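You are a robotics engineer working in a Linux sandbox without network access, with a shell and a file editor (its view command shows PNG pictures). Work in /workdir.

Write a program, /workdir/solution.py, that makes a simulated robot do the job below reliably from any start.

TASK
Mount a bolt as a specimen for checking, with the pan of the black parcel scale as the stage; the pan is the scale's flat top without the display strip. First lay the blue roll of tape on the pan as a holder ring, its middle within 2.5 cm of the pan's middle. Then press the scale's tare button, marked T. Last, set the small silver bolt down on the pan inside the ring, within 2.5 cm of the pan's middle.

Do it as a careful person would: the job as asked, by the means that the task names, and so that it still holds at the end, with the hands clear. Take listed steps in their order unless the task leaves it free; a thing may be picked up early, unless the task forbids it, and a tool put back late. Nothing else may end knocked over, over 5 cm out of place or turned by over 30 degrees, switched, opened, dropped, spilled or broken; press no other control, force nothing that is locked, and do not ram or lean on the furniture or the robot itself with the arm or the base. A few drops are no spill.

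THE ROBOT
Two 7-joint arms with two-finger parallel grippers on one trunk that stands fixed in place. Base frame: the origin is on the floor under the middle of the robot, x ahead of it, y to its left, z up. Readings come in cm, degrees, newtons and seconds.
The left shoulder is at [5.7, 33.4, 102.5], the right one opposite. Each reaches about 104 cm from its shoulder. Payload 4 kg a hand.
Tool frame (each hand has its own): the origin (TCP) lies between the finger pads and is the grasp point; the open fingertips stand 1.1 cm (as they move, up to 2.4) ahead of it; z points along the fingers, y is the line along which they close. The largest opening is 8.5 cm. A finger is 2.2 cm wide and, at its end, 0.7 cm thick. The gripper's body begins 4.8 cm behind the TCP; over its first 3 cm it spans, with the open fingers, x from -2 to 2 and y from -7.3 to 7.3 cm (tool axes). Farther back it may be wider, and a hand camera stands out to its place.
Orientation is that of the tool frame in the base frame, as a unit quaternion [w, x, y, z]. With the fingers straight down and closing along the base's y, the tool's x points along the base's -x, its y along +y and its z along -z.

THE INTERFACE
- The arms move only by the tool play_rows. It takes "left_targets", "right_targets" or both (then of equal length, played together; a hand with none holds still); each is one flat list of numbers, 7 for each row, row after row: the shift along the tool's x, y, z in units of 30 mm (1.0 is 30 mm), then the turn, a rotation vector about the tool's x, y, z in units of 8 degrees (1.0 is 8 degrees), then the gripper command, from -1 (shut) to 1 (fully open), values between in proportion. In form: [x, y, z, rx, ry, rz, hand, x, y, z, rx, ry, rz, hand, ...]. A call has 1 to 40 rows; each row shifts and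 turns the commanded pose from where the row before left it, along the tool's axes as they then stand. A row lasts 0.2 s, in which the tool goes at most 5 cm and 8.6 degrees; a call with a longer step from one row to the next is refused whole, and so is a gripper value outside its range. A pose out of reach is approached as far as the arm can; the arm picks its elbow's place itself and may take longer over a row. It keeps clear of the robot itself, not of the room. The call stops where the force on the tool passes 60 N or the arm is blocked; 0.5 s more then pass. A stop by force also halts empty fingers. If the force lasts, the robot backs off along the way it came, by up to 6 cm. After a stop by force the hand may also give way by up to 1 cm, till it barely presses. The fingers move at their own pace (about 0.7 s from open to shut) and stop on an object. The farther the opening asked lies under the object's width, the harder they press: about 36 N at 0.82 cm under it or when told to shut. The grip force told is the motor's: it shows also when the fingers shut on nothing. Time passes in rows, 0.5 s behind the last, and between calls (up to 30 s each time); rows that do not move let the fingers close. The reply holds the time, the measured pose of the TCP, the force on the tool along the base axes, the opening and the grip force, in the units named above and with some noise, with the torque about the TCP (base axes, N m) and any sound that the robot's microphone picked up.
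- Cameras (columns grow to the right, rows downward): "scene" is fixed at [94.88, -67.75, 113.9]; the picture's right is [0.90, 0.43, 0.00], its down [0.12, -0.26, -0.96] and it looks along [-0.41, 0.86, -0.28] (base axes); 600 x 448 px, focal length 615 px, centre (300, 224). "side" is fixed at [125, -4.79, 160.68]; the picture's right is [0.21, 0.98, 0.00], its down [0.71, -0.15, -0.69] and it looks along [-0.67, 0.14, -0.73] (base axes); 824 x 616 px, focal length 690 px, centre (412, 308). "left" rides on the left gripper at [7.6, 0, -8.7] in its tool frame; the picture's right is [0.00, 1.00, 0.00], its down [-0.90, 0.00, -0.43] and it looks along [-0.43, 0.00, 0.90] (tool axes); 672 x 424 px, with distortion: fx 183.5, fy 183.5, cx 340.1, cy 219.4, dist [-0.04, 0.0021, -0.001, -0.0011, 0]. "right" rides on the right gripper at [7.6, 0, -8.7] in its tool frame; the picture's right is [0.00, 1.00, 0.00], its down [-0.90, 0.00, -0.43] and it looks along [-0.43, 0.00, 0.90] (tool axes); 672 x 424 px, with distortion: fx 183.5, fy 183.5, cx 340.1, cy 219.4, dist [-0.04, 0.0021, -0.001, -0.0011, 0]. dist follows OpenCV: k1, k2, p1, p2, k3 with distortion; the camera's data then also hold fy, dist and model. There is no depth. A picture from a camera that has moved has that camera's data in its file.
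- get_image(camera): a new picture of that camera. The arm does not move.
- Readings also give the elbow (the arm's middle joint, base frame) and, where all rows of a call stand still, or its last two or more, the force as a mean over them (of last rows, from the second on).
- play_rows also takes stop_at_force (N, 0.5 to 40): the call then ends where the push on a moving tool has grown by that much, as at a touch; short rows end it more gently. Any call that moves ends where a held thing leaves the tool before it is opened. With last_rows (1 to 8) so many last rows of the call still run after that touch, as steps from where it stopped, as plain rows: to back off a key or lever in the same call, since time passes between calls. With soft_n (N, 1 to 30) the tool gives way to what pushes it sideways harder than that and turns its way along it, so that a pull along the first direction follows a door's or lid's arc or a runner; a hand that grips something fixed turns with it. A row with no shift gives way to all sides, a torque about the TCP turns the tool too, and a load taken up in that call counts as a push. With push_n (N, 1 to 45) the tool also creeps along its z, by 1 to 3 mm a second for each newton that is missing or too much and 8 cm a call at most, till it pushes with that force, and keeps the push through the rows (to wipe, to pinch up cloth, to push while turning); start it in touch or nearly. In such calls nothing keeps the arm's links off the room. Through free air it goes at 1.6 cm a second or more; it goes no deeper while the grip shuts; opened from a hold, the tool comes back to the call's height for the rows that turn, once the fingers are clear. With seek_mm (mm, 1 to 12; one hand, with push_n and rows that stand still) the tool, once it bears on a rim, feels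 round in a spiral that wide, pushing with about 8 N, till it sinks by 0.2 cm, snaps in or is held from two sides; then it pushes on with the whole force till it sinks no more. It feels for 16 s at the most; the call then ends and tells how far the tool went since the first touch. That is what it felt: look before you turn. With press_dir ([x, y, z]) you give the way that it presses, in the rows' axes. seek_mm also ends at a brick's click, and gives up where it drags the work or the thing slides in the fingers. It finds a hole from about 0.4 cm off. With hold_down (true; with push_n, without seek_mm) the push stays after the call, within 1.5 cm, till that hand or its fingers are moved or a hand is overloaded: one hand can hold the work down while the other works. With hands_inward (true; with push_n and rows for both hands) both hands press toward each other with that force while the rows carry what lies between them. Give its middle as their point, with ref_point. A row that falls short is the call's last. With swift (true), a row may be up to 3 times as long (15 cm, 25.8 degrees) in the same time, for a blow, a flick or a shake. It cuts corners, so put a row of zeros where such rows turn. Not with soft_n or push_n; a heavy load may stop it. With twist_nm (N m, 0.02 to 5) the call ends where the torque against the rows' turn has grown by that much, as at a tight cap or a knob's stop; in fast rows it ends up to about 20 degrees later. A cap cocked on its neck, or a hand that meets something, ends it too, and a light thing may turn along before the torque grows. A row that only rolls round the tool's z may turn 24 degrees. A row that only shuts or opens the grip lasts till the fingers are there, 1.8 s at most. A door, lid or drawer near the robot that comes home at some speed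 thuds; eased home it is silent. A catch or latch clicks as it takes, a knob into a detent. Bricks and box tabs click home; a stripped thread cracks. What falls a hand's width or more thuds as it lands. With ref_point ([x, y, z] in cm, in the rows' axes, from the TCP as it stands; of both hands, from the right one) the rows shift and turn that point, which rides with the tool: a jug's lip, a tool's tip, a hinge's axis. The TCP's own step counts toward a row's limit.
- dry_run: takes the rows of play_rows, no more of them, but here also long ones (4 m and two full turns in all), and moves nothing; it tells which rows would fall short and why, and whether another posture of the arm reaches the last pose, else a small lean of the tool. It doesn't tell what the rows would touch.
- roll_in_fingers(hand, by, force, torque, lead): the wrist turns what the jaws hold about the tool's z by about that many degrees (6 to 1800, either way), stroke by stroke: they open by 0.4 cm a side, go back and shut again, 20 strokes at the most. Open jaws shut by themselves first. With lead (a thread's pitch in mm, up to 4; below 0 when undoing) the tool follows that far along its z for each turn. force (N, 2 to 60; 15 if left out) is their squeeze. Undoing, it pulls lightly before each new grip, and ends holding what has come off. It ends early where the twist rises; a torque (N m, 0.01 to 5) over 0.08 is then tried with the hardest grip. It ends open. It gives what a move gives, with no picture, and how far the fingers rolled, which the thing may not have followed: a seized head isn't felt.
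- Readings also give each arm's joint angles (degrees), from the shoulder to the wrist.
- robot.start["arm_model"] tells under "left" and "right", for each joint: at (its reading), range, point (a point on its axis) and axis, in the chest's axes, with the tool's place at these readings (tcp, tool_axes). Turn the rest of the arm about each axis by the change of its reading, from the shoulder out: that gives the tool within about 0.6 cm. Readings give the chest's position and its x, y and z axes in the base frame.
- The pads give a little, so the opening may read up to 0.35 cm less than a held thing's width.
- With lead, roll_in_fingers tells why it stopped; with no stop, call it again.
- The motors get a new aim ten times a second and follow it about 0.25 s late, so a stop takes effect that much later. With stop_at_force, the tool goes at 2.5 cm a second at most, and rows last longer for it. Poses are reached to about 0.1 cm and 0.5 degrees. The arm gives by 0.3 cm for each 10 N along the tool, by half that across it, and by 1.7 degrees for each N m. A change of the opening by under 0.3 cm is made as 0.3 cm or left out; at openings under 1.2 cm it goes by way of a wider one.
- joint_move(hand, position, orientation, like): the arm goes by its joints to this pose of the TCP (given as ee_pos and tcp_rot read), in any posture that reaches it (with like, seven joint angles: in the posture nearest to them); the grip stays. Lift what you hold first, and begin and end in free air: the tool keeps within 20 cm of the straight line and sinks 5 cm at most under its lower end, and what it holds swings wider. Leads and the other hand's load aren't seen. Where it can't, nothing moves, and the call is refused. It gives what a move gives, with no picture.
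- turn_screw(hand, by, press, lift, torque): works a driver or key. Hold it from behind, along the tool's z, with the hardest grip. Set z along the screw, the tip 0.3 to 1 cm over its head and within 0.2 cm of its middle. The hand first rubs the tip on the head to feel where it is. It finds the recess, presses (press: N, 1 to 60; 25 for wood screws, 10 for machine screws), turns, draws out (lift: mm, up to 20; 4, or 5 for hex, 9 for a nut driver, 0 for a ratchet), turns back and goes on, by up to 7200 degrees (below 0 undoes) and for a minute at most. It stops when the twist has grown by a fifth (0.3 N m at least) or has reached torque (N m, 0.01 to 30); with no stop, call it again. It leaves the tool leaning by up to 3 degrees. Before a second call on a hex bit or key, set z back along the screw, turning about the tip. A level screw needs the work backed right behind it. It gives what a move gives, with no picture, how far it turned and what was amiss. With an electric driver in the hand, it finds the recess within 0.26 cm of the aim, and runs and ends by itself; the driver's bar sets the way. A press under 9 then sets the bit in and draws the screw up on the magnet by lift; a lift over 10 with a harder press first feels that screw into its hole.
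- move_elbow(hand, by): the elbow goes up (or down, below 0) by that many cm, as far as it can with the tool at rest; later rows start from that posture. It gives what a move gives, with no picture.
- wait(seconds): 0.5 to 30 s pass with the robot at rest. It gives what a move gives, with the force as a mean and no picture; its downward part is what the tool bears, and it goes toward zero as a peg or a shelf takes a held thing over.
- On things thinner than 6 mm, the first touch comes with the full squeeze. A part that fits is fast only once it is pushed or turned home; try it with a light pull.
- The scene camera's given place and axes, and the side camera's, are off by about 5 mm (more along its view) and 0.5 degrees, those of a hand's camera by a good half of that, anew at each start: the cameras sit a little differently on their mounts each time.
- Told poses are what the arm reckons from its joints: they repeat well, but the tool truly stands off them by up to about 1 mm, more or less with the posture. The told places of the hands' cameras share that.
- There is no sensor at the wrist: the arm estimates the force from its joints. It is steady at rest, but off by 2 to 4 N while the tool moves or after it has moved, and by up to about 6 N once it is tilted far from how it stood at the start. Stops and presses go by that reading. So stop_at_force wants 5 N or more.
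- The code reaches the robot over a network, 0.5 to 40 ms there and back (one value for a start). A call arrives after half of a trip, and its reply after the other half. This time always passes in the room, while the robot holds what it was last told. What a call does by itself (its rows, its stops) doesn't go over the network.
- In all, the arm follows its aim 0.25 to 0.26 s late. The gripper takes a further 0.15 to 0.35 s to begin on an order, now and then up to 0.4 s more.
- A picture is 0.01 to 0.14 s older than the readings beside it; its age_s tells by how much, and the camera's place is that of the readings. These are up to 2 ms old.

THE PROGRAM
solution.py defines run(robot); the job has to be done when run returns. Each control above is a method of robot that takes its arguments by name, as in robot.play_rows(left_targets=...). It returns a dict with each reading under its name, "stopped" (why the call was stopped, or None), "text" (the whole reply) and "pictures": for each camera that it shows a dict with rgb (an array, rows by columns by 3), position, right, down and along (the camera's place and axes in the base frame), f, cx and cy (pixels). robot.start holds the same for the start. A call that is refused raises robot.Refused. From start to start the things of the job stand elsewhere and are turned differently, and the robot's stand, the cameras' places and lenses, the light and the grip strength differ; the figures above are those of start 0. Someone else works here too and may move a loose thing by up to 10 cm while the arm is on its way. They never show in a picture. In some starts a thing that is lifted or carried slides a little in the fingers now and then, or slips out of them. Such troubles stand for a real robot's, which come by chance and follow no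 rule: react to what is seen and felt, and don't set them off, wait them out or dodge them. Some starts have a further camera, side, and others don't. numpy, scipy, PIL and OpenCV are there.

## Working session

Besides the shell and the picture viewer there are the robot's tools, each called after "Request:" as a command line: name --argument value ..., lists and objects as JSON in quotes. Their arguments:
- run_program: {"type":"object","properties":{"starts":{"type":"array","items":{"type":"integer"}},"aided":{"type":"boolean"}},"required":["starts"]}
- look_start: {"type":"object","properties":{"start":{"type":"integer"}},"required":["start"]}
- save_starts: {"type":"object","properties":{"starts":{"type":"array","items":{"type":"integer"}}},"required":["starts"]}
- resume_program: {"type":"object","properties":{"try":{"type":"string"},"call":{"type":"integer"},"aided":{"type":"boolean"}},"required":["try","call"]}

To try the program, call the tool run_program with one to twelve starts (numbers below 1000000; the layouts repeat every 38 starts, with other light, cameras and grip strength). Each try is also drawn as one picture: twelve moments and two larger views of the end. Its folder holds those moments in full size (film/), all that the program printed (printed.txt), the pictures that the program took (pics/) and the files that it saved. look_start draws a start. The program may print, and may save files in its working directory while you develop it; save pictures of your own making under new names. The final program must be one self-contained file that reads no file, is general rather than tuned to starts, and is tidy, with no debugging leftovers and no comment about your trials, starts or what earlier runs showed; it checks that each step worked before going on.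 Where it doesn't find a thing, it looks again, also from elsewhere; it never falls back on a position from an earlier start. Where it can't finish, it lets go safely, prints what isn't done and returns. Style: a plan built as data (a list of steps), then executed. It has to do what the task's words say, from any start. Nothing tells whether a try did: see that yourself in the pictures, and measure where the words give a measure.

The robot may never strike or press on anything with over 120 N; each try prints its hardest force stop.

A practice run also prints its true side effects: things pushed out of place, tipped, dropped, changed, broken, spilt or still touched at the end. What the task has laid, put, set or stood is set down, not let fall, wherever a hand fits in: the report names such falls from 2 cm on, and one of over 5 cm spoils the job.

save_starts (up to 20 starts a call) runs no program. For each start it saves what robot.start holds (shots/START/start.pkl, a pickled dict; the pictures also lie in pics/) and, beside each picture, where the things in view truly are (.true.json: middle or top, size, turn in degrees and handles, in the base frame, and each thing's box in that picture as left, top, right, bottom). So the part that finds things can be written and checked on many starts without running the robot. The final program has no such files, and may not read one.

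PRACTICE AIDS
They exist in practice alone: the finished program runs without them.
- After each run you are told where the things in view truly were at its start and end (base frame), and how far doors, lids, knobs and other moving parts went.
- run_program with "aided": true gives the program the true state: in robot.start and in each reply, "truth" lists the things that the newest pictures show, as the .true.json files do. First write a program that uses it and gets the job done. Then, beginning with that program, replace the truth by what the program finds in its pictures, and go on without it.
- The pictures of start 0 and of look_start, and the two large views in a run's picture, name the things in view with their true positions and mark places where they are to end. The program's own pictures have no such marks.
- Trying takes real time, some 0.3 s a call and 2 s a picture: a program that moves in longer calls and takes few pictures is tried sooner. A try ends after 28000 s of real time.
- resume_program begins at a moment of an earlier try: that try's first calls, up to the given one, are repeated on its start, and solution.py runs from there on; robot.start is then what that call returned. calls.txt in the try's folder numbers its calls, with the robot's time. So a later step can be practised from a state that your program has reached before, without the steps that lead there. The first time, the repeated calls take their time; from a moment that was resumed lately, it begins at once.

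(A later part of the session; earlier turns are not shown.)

```bash
cd /workdir; mkdir -p v; cat > mont.py <<'E'
import pickle, numpy as np, cv2, sys
def mont(starts,cam,out,w=500,cols=4):
    ims=[]
    for s in starts:
        d=pickle.load(open(f'shots/{s}/start.pkl','rb'))
        if cam not in d['pictures']: continue
        im=d['pictures'][cam]['rgb'][:,:,::-1]
        im=cv2.resize(im,(w,int(w*0.75)),interpolation=cv2.INTER_AREA)
        cv2.putText(im,str(s),(5,25),0,0.9,(0,255,255),2)
        ims.append(im)
    while len(ims)%cols: ims.append(ims[0]*0)
    cv2.imwrite(out,np.vstack([np.hstack(ims[i:i+cols]) for i in range(0,len(ims),cols)]))
mont(range(1,13),'scene','v/scene_a.png')
mont(range(1,13),'side','v/side_a.png')
mont(range(1,13),'right','v/right_a.png')
E
python3 mont.py
```

```text
(no output)
```

View /workdir/v/scene_a.png

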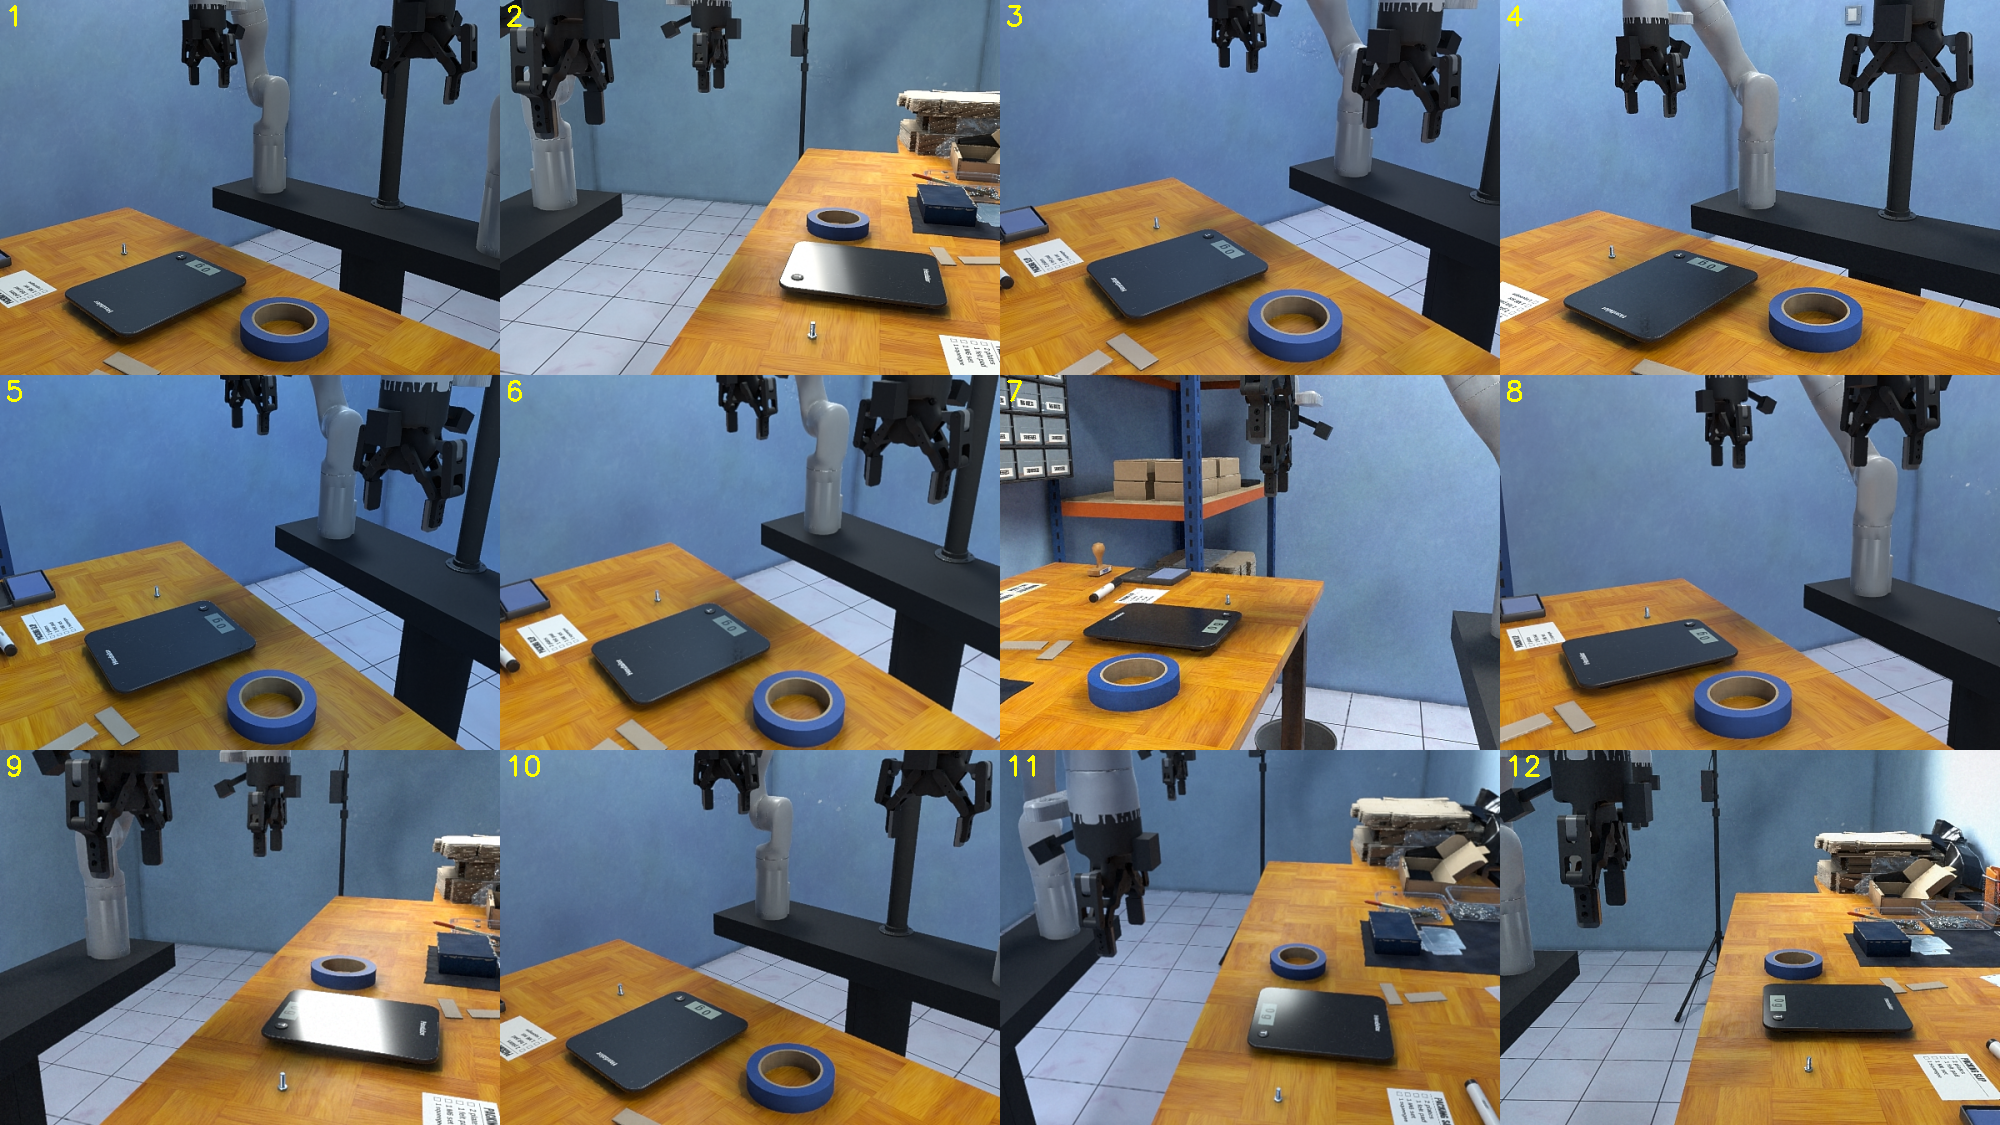

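View /workdir/v/side_a.png

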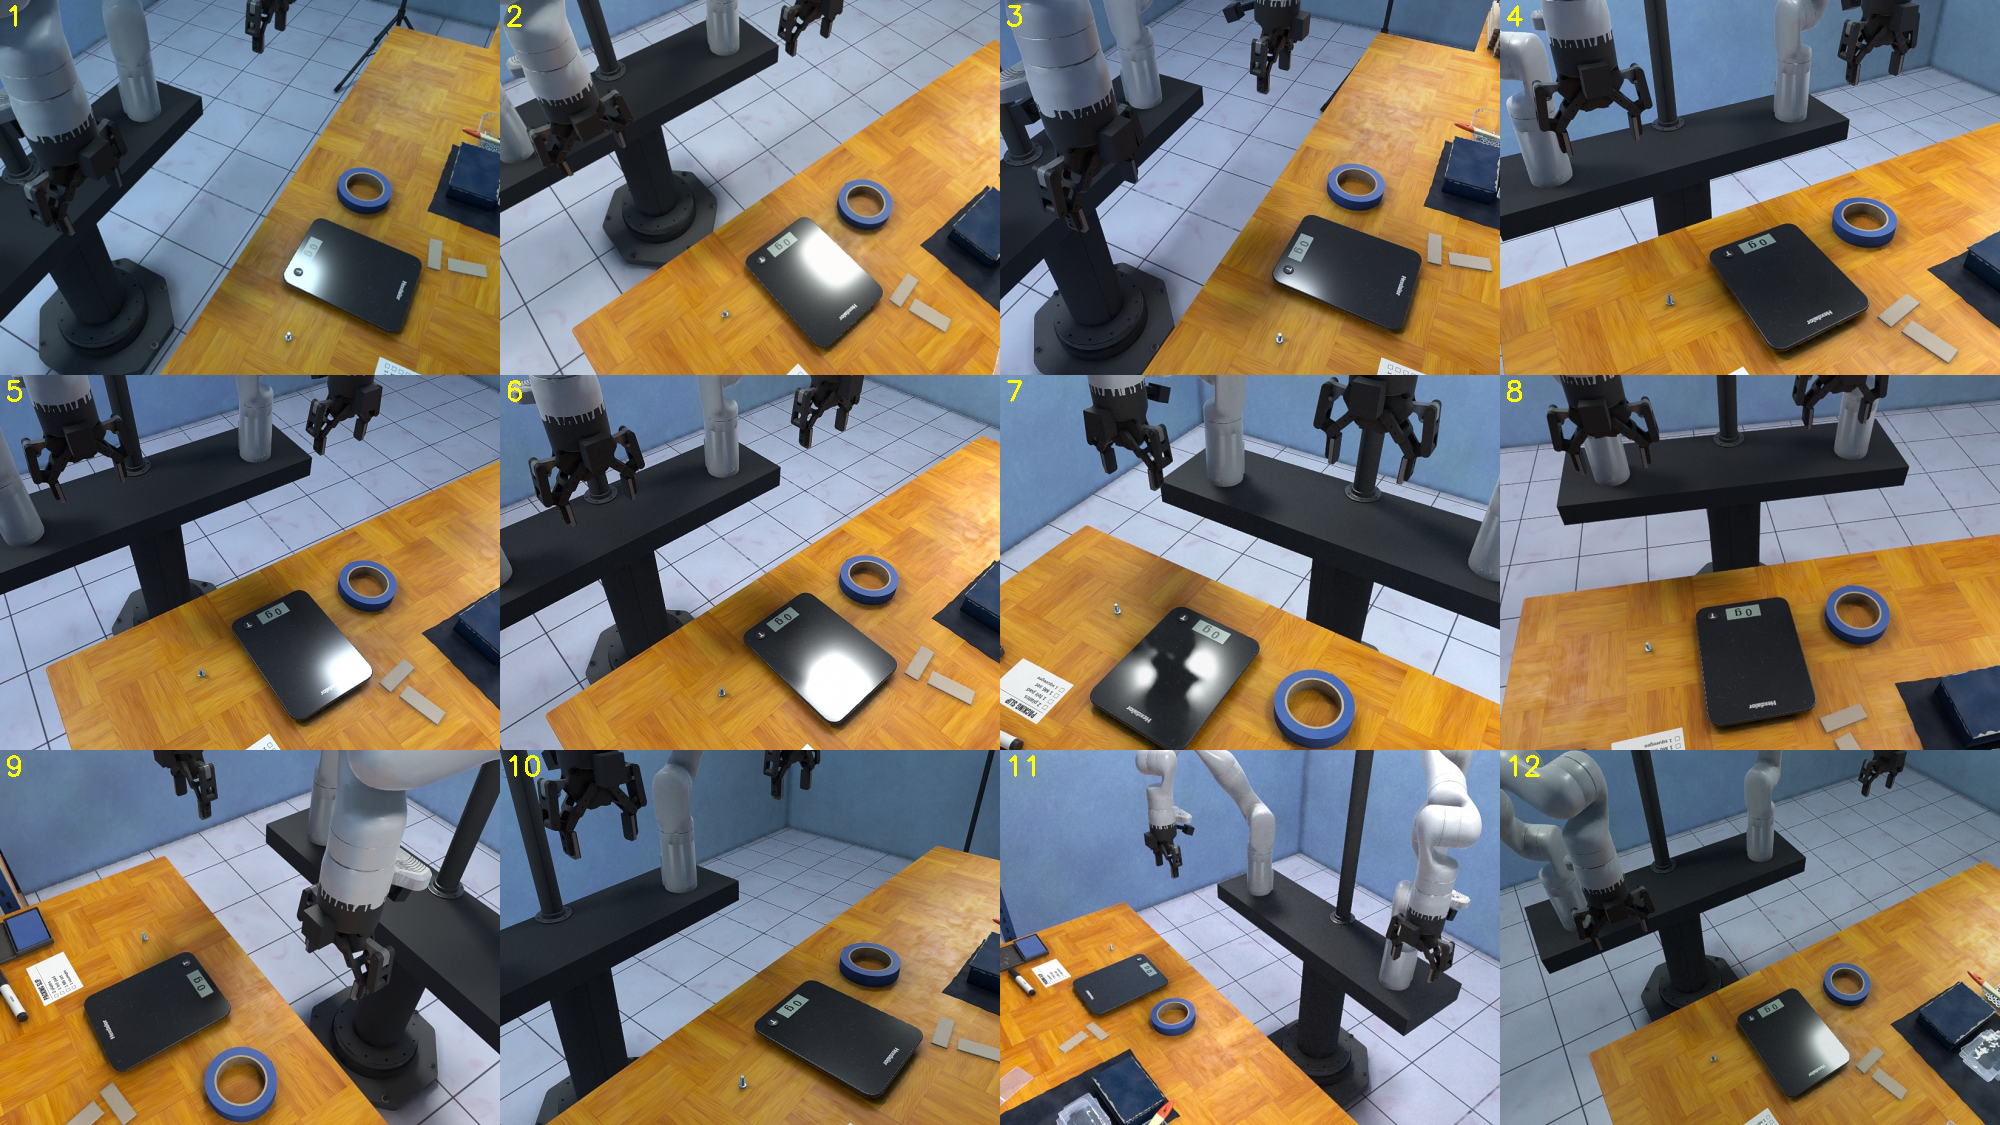

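View /workdir/v/right_a.png

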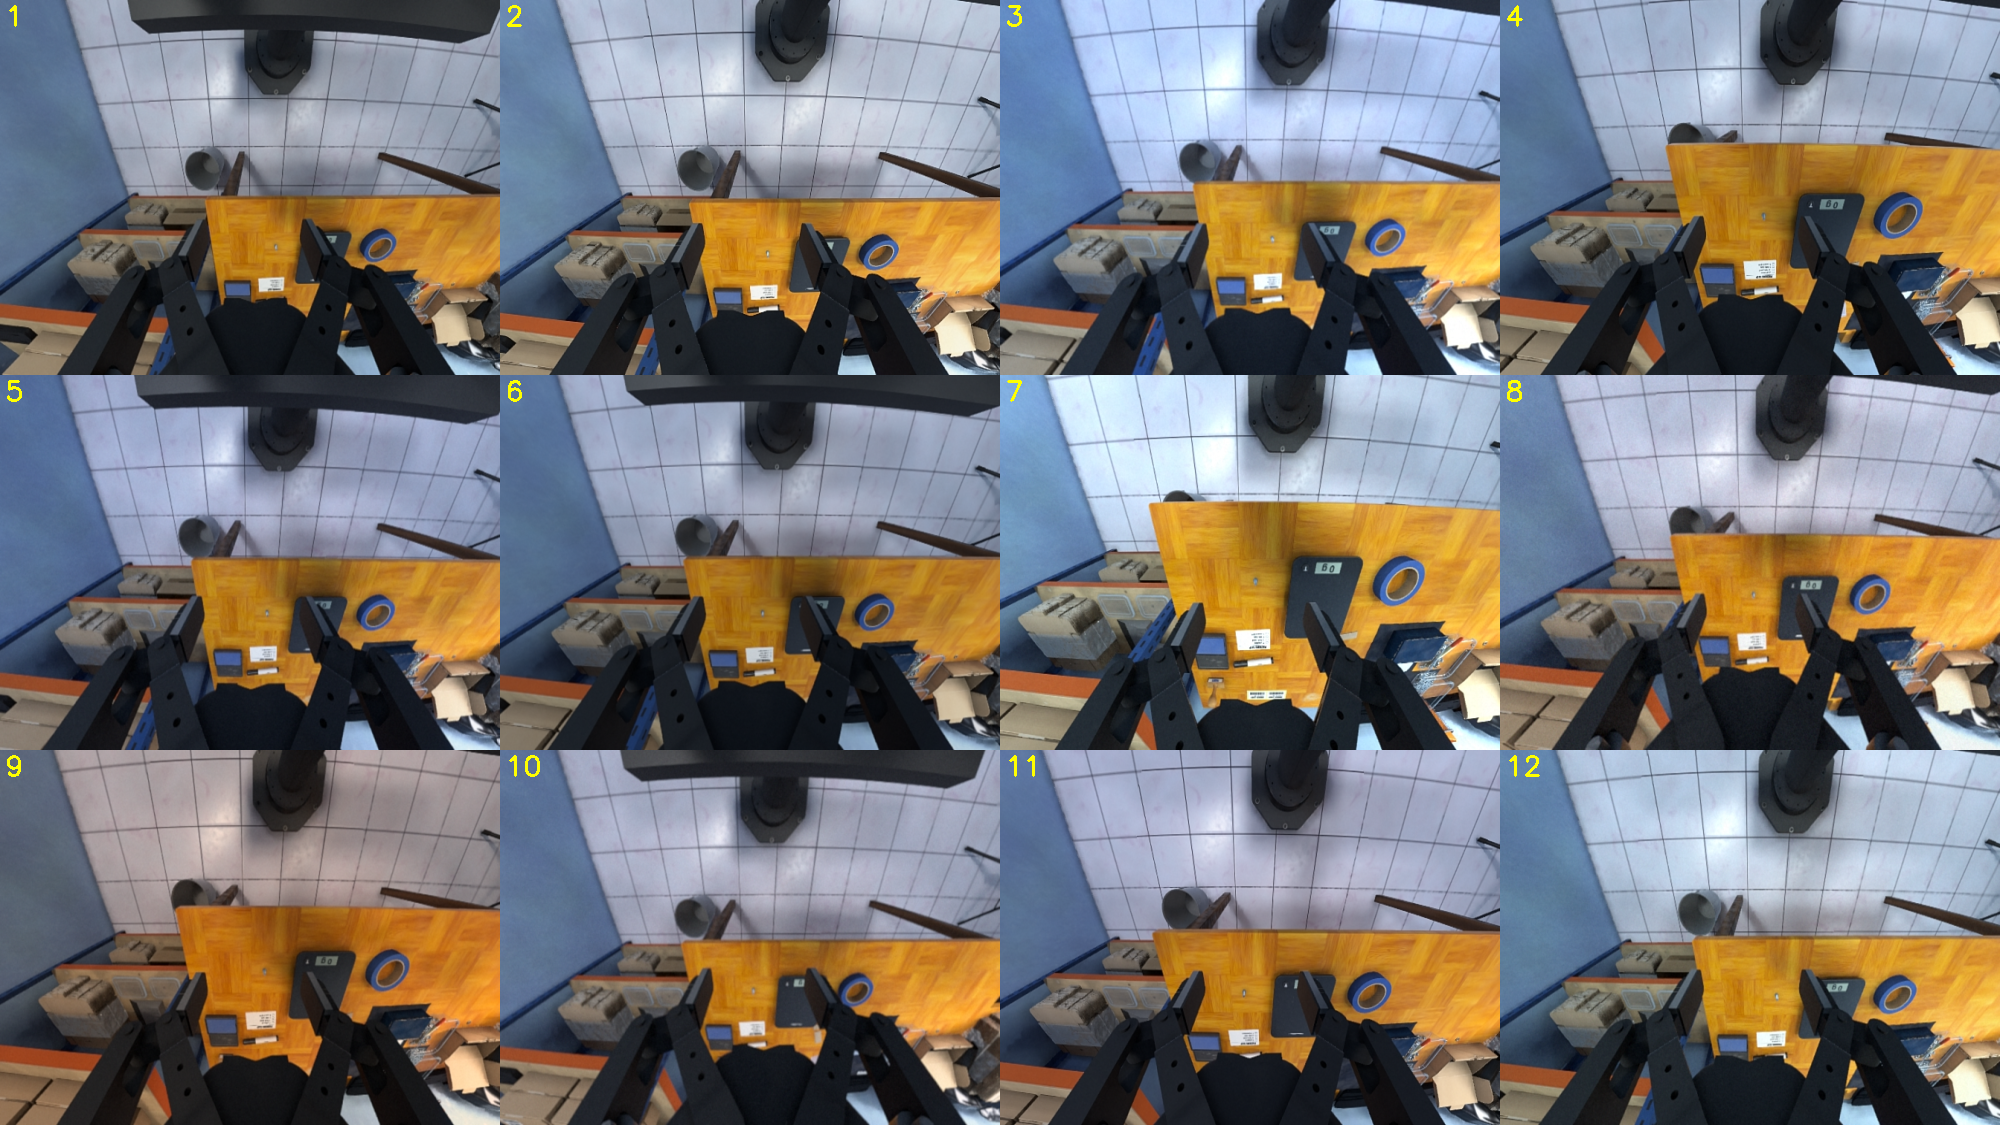

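```bash
cd /workdir; cat > crops.py <<'E'
import pickle, numpy as np, cv2, json
rows=[]
for name,pad in [('bolt',12),('parcel scale tare button',14),('masking tape',8)]:
    ims=[]
    for s,c in [(4,'side'),(4,'scene'),(7,'side'),(9,'scene'),(26,'side'),(26,'scene')]:
        d=pickle.load(open(f'shots/{s}/start.pkl','rb'))
        j=json.load(open(f'shots/{s}/pics/000_{c}.true.json'))
        t=[t for t in j['things'] if t['name']==name][0]
        l,tp,r,b=t['box']; cx,cy=(l+r)//2,(tp+b)//2; h=max(r-l,b-tp)//2+pad
        im=cv2.copyMakeBorder(d['pictures'][c]['rgb'][:,:,::-1],100,100,100,100,0)
        ims.append(cv2.resize(im[cy-h+100:cy+h+100,cx-h+100:cx+h+100],(300,300),interpolation=cv2.INTER_CUBIC))
    rows.append(np.hstack(ims))
cv2.imwrite('v/crops.png',np.vstack(rows))
E
python3 crops.py; cat shots/27/pics/000_side.true.json
```

```text
{"time_s": 0.0, "things": [{"name": "masking tape", "centre": [60.0, 13.0, 81.2], "size": [11.2, 11.2, 2.5], "yaw": -90.0, "tilt": 0, "foot_top_z": [80.0, 82.5], "box": [263, 311, 357, 378]}, {"name": "parcel scale pan", "top": [66.8, -7.0, 81.8], "size": [14.6, 14.0], "yaw": -90.0}, {"name": "parcel scale tare button", "centre": [56.4, -12.5, 81.9], "handles": [[56.4, -12.5, 82.1]], "moves": "slides", "axis": [0.0, 0.0, -1.0], "now": -0.0, "shut_open": [0.0, 0.2], "box": [435, 441, 453, 454]}, {"name": "bolt", "centre": [60.0, -24.0, 81.0], "size": [1.2, 1.0, 2.0], "yaw": -90.0, "tilt": 0, "foot_top_z": [80.0, 82.0], "box": [552, 483, 563, 504]}, {"name": "parcel scale", "centre": [65.0, -7.0, 80.9], "size": [17.0, 22.0, 1.8], "yaw": -90.0, "tilt": 0, "foot_top_z": [80.0, 81.8], "box": [342, 330, 576, 472]}, {"name": "cardboard offcut", "centre": [77.5, 5.0, 80.1], "size": [7.0, 2.4, 0.3], "yaw": -80.0, "tilt": 0, "foot_top_z":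 [80.0, 80.3], "box": [428, 310, 484, 331]}, {"name": "navy box lid", "centre": [79.9, 28.2, 83.9], "handles": [[75.2, 28.0, 83.9]], "moves": "turns", "axis": [-0.03, 1.0, 0.0], "pivot": [84.7, 28.4, 83.9], "now": -0.0, "shut_open": [0.0, 150.0], "box": [296, 213, 410, 264]}, {"name": "packing slip", "centre": [78.5, -24.5, 80.0], "size": [10.5, 7.4, 0.0], "yaw": -87.0, "tilt": 0, "foot_top_z": [80.0, 80.0], "box": [604, 385, 706, 455]}, {"name": "ink pad", "centre": [83.0, -38.5, 80.8], "size": [11.0, 14.4, 1.6], "yaw": -90.0, "tilt": 0, "foot_top_z": [80.0, 81.6], "box": [727, 400, 824, 514]}, {"name": "cardboard offcut", "centre": [83.6, 4.8, 80.1], "size": [7.0, 2.8, 0.3], "yaw": 15.0, "tilt": 0, "foot_top_z": [80.0, 80.3], "box": [467, 292, 508, 321]}, {"name": "navy box", "centre": [80.1, 28.2, 82.0], "size": [15.0, 9.2, 3.6], "yaw": -88.0, "tilt": 0, "foot_top_z": [80.2, 83.8], "box": [294, 235, 410, 286]}, {"name": "marker pen", "centre": [86.5, -24.5, 80.9], "size": [13.5, 2.0, 1.8], "yaw": -82.0, "tilt": 0, "foot_top_z": [80.0, 81.8], "box": [643, 355, 766, 408]}, {"name": "small zip bag", "centre": [89.2, 26.7, 81.0], "corners": [[92.6, 22.4, 81.1], [91.7, 31.4, 81.0], [85.8, 30.8, 80.9], [86.7, 21.8, 81.0]], "top_z": 81.2, "own_corners": [[86.7, 21.8, 81.0], [92.6, 22.4, 81.1], [91.7, 31.4, 81.0], [85.8, 30.8, 80.9]], "lies_open": 1.0, "box": [383, 224, 437, 253]}, {"name": "small zip bag", "centre": [89.2, 27.4, 80.7], "corners": [[92.5, 23.0, 80.8], [91.9, 31.9, 80.8], [85.9, 31.5, 80.7], [86.5, 22.6, 80.7]], "top_z": 80.8, "own_corners": [[86.5, 22.6, 80.7], [92.5, 23.0, 80.8], [91.9, 31.9, 80.8], [85.9, 31.5, 80.7]], "lies_open": 1.0, "box": [385, 229, 433, 251]}]}
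```

View /workdir/v/crops.png

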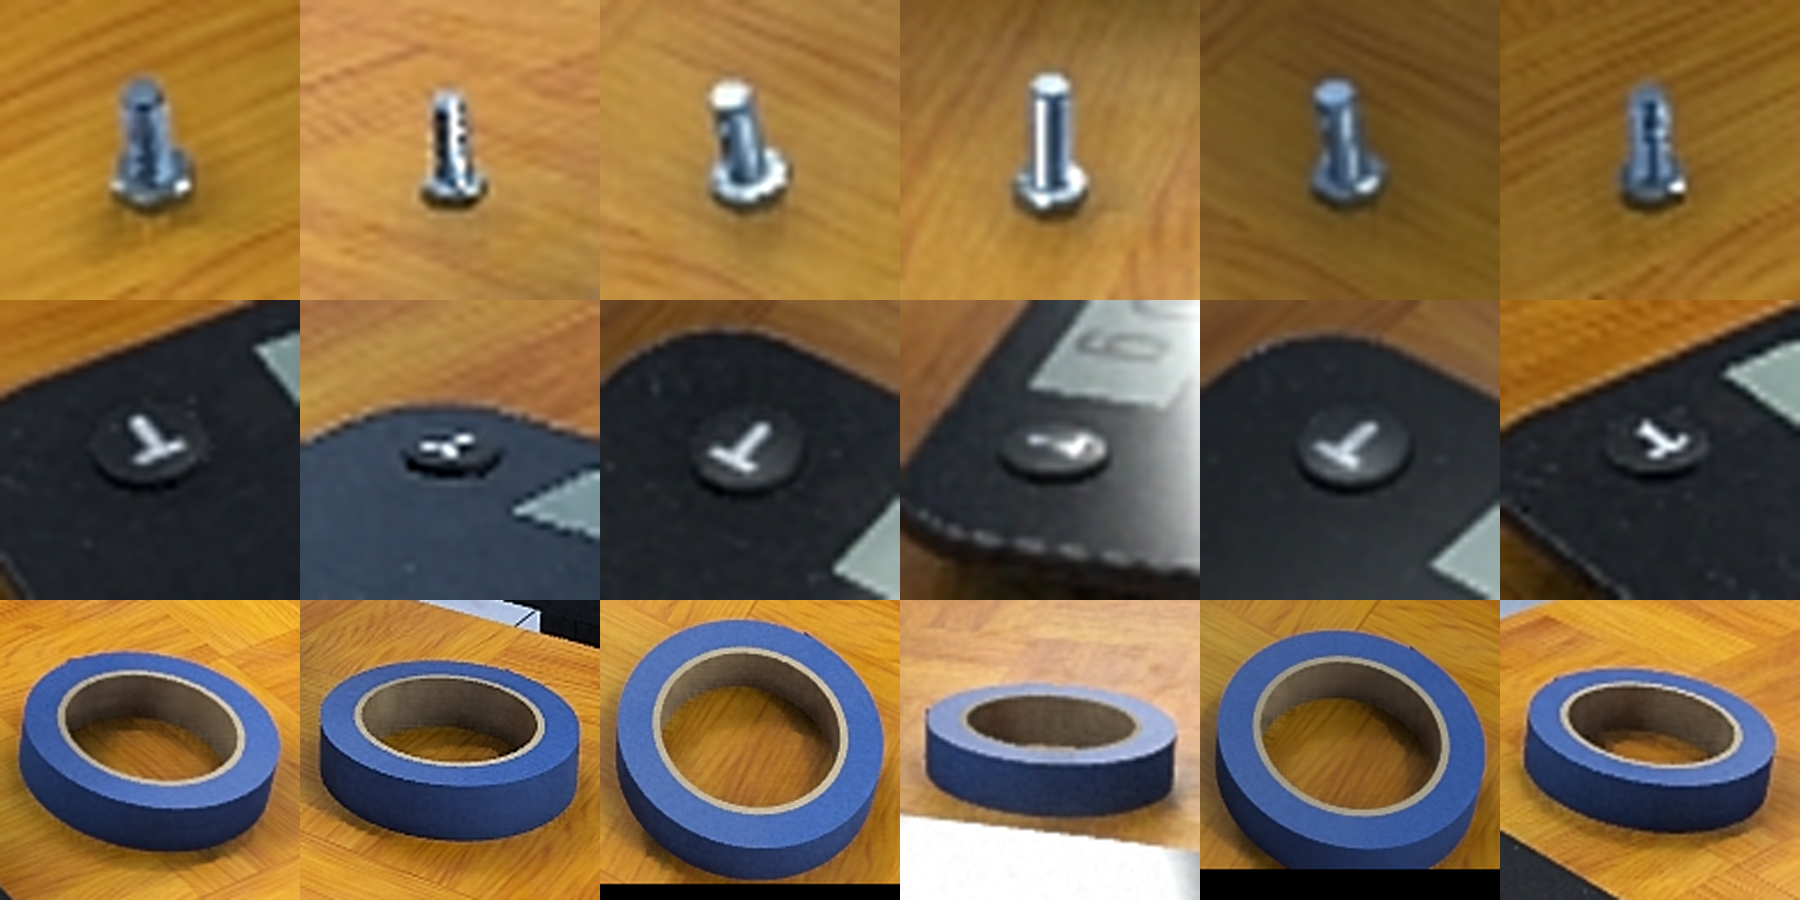

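```bash
cd /workdir; mkdir -p dev; cat > dev/base.py <<'E'
import numpy as np, cv2, pickle, json
from scipy.spatial.transform import Rotation as Rot

SH={'left':np.array([5.7,33.4,102.5]),'right':np.array([5.7,-33.4,102.5])}
def frame(az,tilt):
    a,t=np.radians([az,tilt])
    z=np.array([np.sin(t)*np.cos(a),np.sin(t)*np.sin(a),-np.cos(t)])
    x=np.array([np.cos(t)*np.cos(a),np.cos(t)*np.sin(a),np.sin(t)])
    return np.column_stack([x,np.cross(z,x),z])
def qmat(q): return Rot.from_quat([q[1],q[2],q[3],q[0]]).as_matrix()
class R:
    def __init__(s,robot):
        s.r=robot; s.st=robot.start; s.g={'left':1.,'right':1.}; s.n=0; s.log=[]
    def pose(s,h): return np.array(s.st[h+'_ee_pos']),qmat(s.st[h+'_tcp_rot'])
    def rows(s,h,p,M,step=3.0,rstep=7.5,g=None):
        p0,M0=s.pose(h)
        if g is not None: s.g[h]=g
        rv=Rot.from_matrix(M0.T@M).as_rotvec()
        n=int(max(1,np.ceil(np.linalg.norm(p-p0)/step),np.ceil(np.degrees(np.linalg.norm(rv))/rstep)))
        out=[]
        for i in range(n):
            Mi=M0@Rot.from_rotvec(rv*i/n).as_matrix()
            out.append(list(Mi.T@(p-p0)/n/3)+list(np.degrees(rv)/n/8)+[s.g[h]])
        return out
    def play(s,h,rows,**k):
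        s.st=s.r.play_rows(**{h+'_targets':[float(v) for r in rows for v in r]},**k)
        return s.st
    def move(s,h,p,M,step=3.0,g=None,tag='',**k):
        p=np.array(p,float)
        rows=s.rows(h,p,M,step,g=g)
        for i in range(0,len(rows),40): s.play(h,rows[i:i+40],**k)
        s.rep(h,tag,p,M)
    def rep(s,h,tag,p=None,M=None):
        p1,M1=s.pose(h)
        e='' if p is None else f'err {np.round(p1-p,2)} {np.degrees(Rot.from_matrix(M.T@M1).magnitude()):.2f}'
        print(tag,h,'t',s.st['time_s'],'p',p1,e,'F',s.st[h+'_force'],'w',s.st[h+'_grip_width'],s.st[h+'_grasp_force'],'J',s.st[h+'_joint angles'],'el',s.st[h+'_elbow'],'stop',s.st['stopped'],'pics',list(s.st.get('pictures',{})))
    def grip(s,h,w,tag='grip'):
        s.g[h]=w/8.5*2-1
        s.play(h,[[0]*6+[s.g[h]]]); s.rep(h,tag)
    def shot(s,cam,tag):
        r=s.r.get_image(camera=cam)
        s.n+=1
        pickle.dump({k:r[k] for k in r},open(f'shot_{s.n:02d}_{tag}_{cam}.pkl','wb'))
        return r
    def flip(s):
        s.st=s.r.play_rows(left_targets=[0,0,0,0,0,22.5/8,1]*8,right_targets=[0,0,0,0,0,22.5/8,1]*8)
        s.rep('left','flip'); s.rep('right','flip')
def truth(st):
    T={}
    t=st['truth']
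    if isinstance(t,dict): t=t.get('things',t)
    for x in t: T[x['name']]=x
    return T
def az(h,p): return np.degrees(np.arctan2(p[1]-SH[h][1],p[0]-SH[h][0]))
E
cat > dev/e1.py <<'E'
def run(robot):
    r=R(robot); print(robot.start['truth']); T=truth(robot.start)
    tape=np.array(T['masking tape']['centre']); bolt=np.array(T['bolt']['centre']); pan=np.array(T['parcel scale pan']['top']); btn=np.array(T['parcel scale tare button']['handles'][0])
    r.flip(); print(r.st['text'])
    r.move('left',[62,22,108],frame(0,35),tag='over'); r.move('right',[62,-22,108],frame(0,35),tag='over')
    for c in ['left','right','scene']: x=r.shot(c,'over')
    print(x['text'], x.keys())
    r.move('right',bolt+[-1,0,8],frame(az('right',bolt),30),tag='bolt'); r.shot('right','bolt')
    r.grip('right',3); r.shot('right','bolt3')
    r.grip('right',0); r.shot('right','bolt0'); 
    r.grip('right',8.5)
    r.move('right',pan+[-8,0,14],frame(az('right',pan),35),tag='pan'); r.shot('right','pan')
    r.move('right',[55,-30,105],frame(0,35),tag='back')
    r.move('left',tape+[-1,0,10],frame(az('left',tape),30),tag='tape'); r.shot('left','tape')
    r.move('left',pan+[-8,0,14],frame(az('left',pan),40),tag='pan'); r.shot('left','pan')
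E
cat dev/base.py dev/e1.py > solution.py
```

```text
(no output)
```

Request:
run_program --starts '[22,4]' --aided true

```text
start 22: the program ran to its end; ended at 21 s after 20 calls; force stops 0; side effects: none; picture: runs/003_start22/film.png
truly, at the start (base frame, cm): masking tape middle [80.0, 28.0, 81.2], turned -90.0 degrees; parcel scale pan top [86.8, 8.0, 81.8], turned -90.0 degrees; parcel scale tare button middle [76.4, 2.5, 81.9], slid to -0.0 (shut 0.0, open 0.2); bolt middle [80.0, -9.0, 81.0], turned -90.0 degrees
truly, at the end (base frame, cm): masking tape middle [80.0, 28.0, 81.2], turned -90.0 degrees; parcel scale pan top [86.8, 8.0, 81.8], turned -90.0 degrees; parcel scale tare button middle [76.4, 2.5, 81.9], slid to -0.0 (shut 0.0, open 0.2); bolt middle [80.0, -9.0, 81.0], turned -90.0 degrees
truly, parts that move: parcel scale tare button slides from 0 (shut) to 2 (open) mm: -0 at the start, -0 to -0 on the way, -0 at the end; navy box lid turns from 0 (shut) to 150 (open) degrees: -0 at the start, -0 to -0 on the way, -0 at the end
: joint 6, 7 at its end (1 is at the shoulder); short by 0.1 cm and 13.0 degrees)
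right_ee_pos: [42.73, -17.01, 107.32]
right_tcp_rot: [-0.002, 0.708, 0.706, 0.0]
right_force: [-0.5, -1.8, -0.4]
right_wrist_torque: [0.33, -0.03, 0.02]
right_grip_width: 8.51
right_grasp_force: 0.0
right_joint angles: [38.6, 12.5, 19.7, 87.7, -4.5, 80.6, 71.2]
right_elbow: [13.7, -27.61, 143.51]
left joints allow a turn about the tool's z of: [0.0, -360.0]
right joints allow a turn about the tool's z of: [300.0, -110.0]
chest position: [0.02, -0.01, 102.49]
chest axes: [[1.0, 0.0, 0.0], [0.0, 1.0, 0.0], [0.0, 0.0, 1.0]]
over left t 2.6 p [ 39.58  23.23 110.23] err [-22.42   1.23   2.23] 107.12 F [0.1, 0.2, -1.0] w 8.51 0.0 J [-28.1, 56.5, -123.5, 89.7, 51.8, 117.4, 175.4] el [36.01, 50.71, 126.2] stop None pics []
over right t 5.8 p [ 62.05 -21.94 108.05] err [0.05 0.06 0.05] 0.12 F [-1.6, 1.2, 0.4] w 8.51 0.1 J [46.0, 15.4, 39.2, 95.7, -5.7, 37.7, -7.4] el [14.5, -25.21, 142.91] stop None pics []
taken dict_keys(['stopped', 'text', 'taken', 'truth', 'pictures'])
bolt right t 8.6 p [79.01 -9.12 88.97] err [ 0.01 -0.12 -0.03] 0.23 F [0.0, 0.3, 0.5] w 8.51 0.1 J [25.6, 51.5, 16.4, 64.0, -21.0, 36.8, 13.2] el [36.0, -19.2, 128.5] stop None pics []
grip right t 10.2 p [79.01 -9.1  88.96]  F [0.9, 0.2, 0.0] w 3.01 0.1 J [25.6, 51.5, 16.4, 63.9, -21.0, 36.8, 13.2] el [36.12, -19.2, 128.49] stop None pics []
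grip right t 11.6 p [79.01 -9.1  88.96]  F [1.0, 0.1, 0.0] w 0.0 16.9 J [25.6, 51.5, 16.4, 63.9, -21.0, 36.8, 13.2] el [36.12, -19.2, 128.49] stop None pics []
grip right t 13.4 p [79.01 -9.1  88.97]  F [1.0, 0.1, 0.0] w 8.48 0.2 J [25.6, 51.5, 16.4, 63.9, -21.0, 36.8, 13.2] el [36.12, -19.2, 128.49] stop None pics []
pan right t 15.3 p [78.86  8.04 95.85] err [0.06 0.04 0.05] 0.34 F [0.5, 1.2, -0.1] w 8.48 0.1 J [36.3, 56.4, 19.8, 43.0, -19.6, 47.9, 5.5] el [34.69, -12.6, 125.58] stop None pics []
back right t 19.1 p [ 54.92 -30.11 104.7 ] err [-0.08 -0.11 -0.3 ] 0.72 F [0.8, -0.1, -0.1] w 8.48 0.0 J [38.2, 4.1, 36.0, 114.2, -2.0, 26.9, -1.6] el [9.09, -31.39, 144.39] stop None pics []
tape left t 19.8 p [ 39.68  23.19 110.12] err [-39.32  -4.81  18.92] 109.78 F [0.0, 0.4, -0.7] w 8.51 0.0 J [-27.8, 56.3, -123.2, 89.8, 52.0, 117.4, 175.4] el [35.99, 50.58, 126.29] stop None pics []
pan left t 20.6 p [ 39.74  23.1  110.02] err [-39.06  15.1   14.22] 123.49 F [-0.4, 0.4, -0.1] w 8.51 0.0 J [-28.0, 56.5, -123.5, 90.3, 52.4, 117.1, 175.7] el [36.0, 50.71, 126.1] stop None pics []

start 4: the program ran to its end; ended at 19 s after 20 calls; force stops 0; side effects: none; picture: runs/003_start4/film.png
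truly, at the start (base frame, cm): masking tape middle [60.0, 13.0, 81.2], turned -90.0 degrees; parcel scale pan top [66.8, -7.0, 81.8], turned -90.0 degrees; parcel scale tare button middle [56.4, -12.5, 81.9], slid to -0.0 (shut 0.0, open 0.2); bolt middle [60.0, -24.0, 81.0], turned -90.0 degrees; parcel scale middle [65.0, -7.0, 80.9], turned -90.0 degrees; navy box lid middle [79.9, 28.2, 83.9], turned to -0.0 degrees (shut 0.0, open 150.0); packing slip middle [78.5, -24.5, 80.0], turned -87.0 degrees; cardboard offcut middle [77.5, 5.0, 80.1], turned -80.0 degrees; navy box middle [80.1, 28.2, 82.0], turned -88.0 degrees; ink pad middle [83.0, -38.5, 80.8], turned -90.0 degrees; cardboard offcut middle [83.6, 4.8, 80.1], turned 15.0 degrees
truly, at the end (base frame, cm): masking tape middle [60.0, 13.0, 81.2], turned -90.0 degrees; parcel scale pan top [66.8, -7.0, 81.8], turned -90.0 degrees; parcel scale tare button middle [56.4, -12.5, 81.9], slid to -0.0 (shut 0.0, open 0.2); bolt middle [60.0, -24.0, 81.0], turned -90.0 degrees; parcel scale middle [65.0, -7.0, 80.9], turned -90.0 degrees; packing slip middle [78.5, -24.5, 80.0], turned -87.0 degrees; ink pad middle [83.0, -38.5, 80.8], turned -90.0 degrees; navy box lid middle [79.9, 28.2, 83.9], turned to -0.0 degrees (shut 0.0, open 150.0); cardboard offcut middle [77.5, 5.0, 80.1], turned -80.0 degrees; navy box middle [80.1, 28.2, 82.0], turned -88.0 degrees; marker pen middle [86.5, -24.5, 80.9], turned -82.0 degrees; cardboard offcut middle [83.6, 4.8, 80.1], turned 15.0 degrees; nut middle [80.1, 42.0, 80.9], turned 167.0 degrees; nut middle [80.0, 42.0, 80.4], turned 45.0 degrees
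truly, parts that move: parcel scale tare button slides from 0 (shut) to 2 (open) mm: -0 at the start, -0 to -0 on the way, -0 at the end; navy box lid turns from 0 (shut) to 150 (open) degrees: -0 at the start, -0 to -0 on the way, -0 at the end
w 4 (row 4: joint 6, 7 at its end (1 is at the shoulder); short by 0.1 cm and 22.0 degrees)
right_ee_pos: [47.29, -26.86, 102.64]
right_tcp_rot: [-0.001, 0.708, 0.707, 0.001]
right_force: [0.4, -1.6, 0.7]
right_wrist_torque: [0.13, 0.15, -0.06]
right_grip_width: 8.52
right_grasp_force: 0.1
right_joint angles: [6.1, 16.2, -2.7, 91.0, 0.6, 72.7, 81.1]
right_elbow: [17.7, -32.31, 142.9]
left joints allow a turn about the tool's z of: [0.0, -360.0]
right joints allow a turn about the tool's z of: [320.0, -100.0]
chest position: [0.02, -0.01, 102.48]
chest axes: [[1.0, 0.0, 0.0], [0.0, 1.0, 0.0], [0.0, 0.0, 1.0]]
over left t 2.9 p [ 50.93  18.44 104.78] err [-11.07  -3.56  -3.22] 116.83 F [-0.3, 0.2, 0.9] w 8.52 0.1 J [-15.8, 65.1, -114.2, 76.5, 69.2, 117.2, 175.4] el [42.11, 44.7, 120.69] stop None pics []
over right t 6.0 p [ 61.99 -22.03 108.08] err [-0.01 -0.03  0.08] 0.30 F [-1.2, 0.0, 2.1] w 8.52 0.1 J [31.1, 13.6, 19.2, 95.6, 5.8, 37.3, -17.3] el [14.99, -28.29, 143.3] stop None pics []
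taken dict_keys(['stopped', 'text', 'taken', 'truth', 'pictures'])
bolt right t 8.2 p [ 58.93 -23.93  88.97] err [-0.07  0.07 -0.03] 0.17 F [-0.6, 1.0, 0.9] w 8.52 0.1 J [10.2, 26.1, 1.0, 115.2, -5.3, 8.7, 5.5] el [24.3, -30.3, 140.29] stop None pics []
grip right t 10.0 p [ 58.94 -23.96  88.96]  F [-0.1, 0.5, 1.3] w 2.96 0.1 J [10.2, 26.1, 1.1, 115.1, -5.3, 8.7, 5.5] el [24.3, -30.3, 140.29] stop None pics []
grip right t 11.3 p [ 58.94 -23.96  88.96]  F [0.0, 0.4, 1.3] w 0.0 20.3 J [10.2, 26.1, 1.1, 115.1, -5.3, 8.7, 5.5] el [24.3, -30.3, 140.29] stop None pics []
grip right t 12.8 p [ 58.94 -23.96  88.96]  F [0.0, 0.4, 1.3] w 8.52 0.0 J [10.2, 26.1, 1.1, 115.1, -5.3, 8.7, 5.5] el [24.3, -30.3, 140.29] stop None pics []
pan right t 14.9 p [58.84 -6.97 95.79] err [ 0.04  0.03 -0.01] 0.32 F [0.3, -1.2, 1.2] w 8.48 0.0 J [31.9, 23.6, 6.3, 105.6, -1.6, 16.2, -2.4] el [20.61, -24.49, 141.01] stop None pics []
back right t 17.3 p [ 55.04 -29.99 105.04] err [0.04 0.01 0.04] 0.23 F [-0.3, 0.4, 0.7] w 8.48 0.1 J [22.4, 4.1, 18.4, 112.7, 2.8, 28.4, -6.4] el [9.21, -32.31, 144.41] stop None pics []
tape left t 18.0 p [ 50.84  18.41 104.75] err [-8.16  5.41 13.55] 135.14 F [-1.0, 0.0, 2.2] w 8.52 0.0 J [-15.9, 65.1, -114.2, 76.7, 69.1, 117.1, 175.7] el [42.1, 44.8, 120.7] stop None pics []
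pan left t 18.7 p [ 50.79  18.24 104.58] err [-8.01 25.24  8.78] 147.82 F [-0.9, 2.4, 2.0] w 8.52 0.0 J [-15.6, 65.0, -114.0, 77.3, 69.4, 116.9, 175.6] el [42.1, 44.59, 120.81] stop None pics []
```

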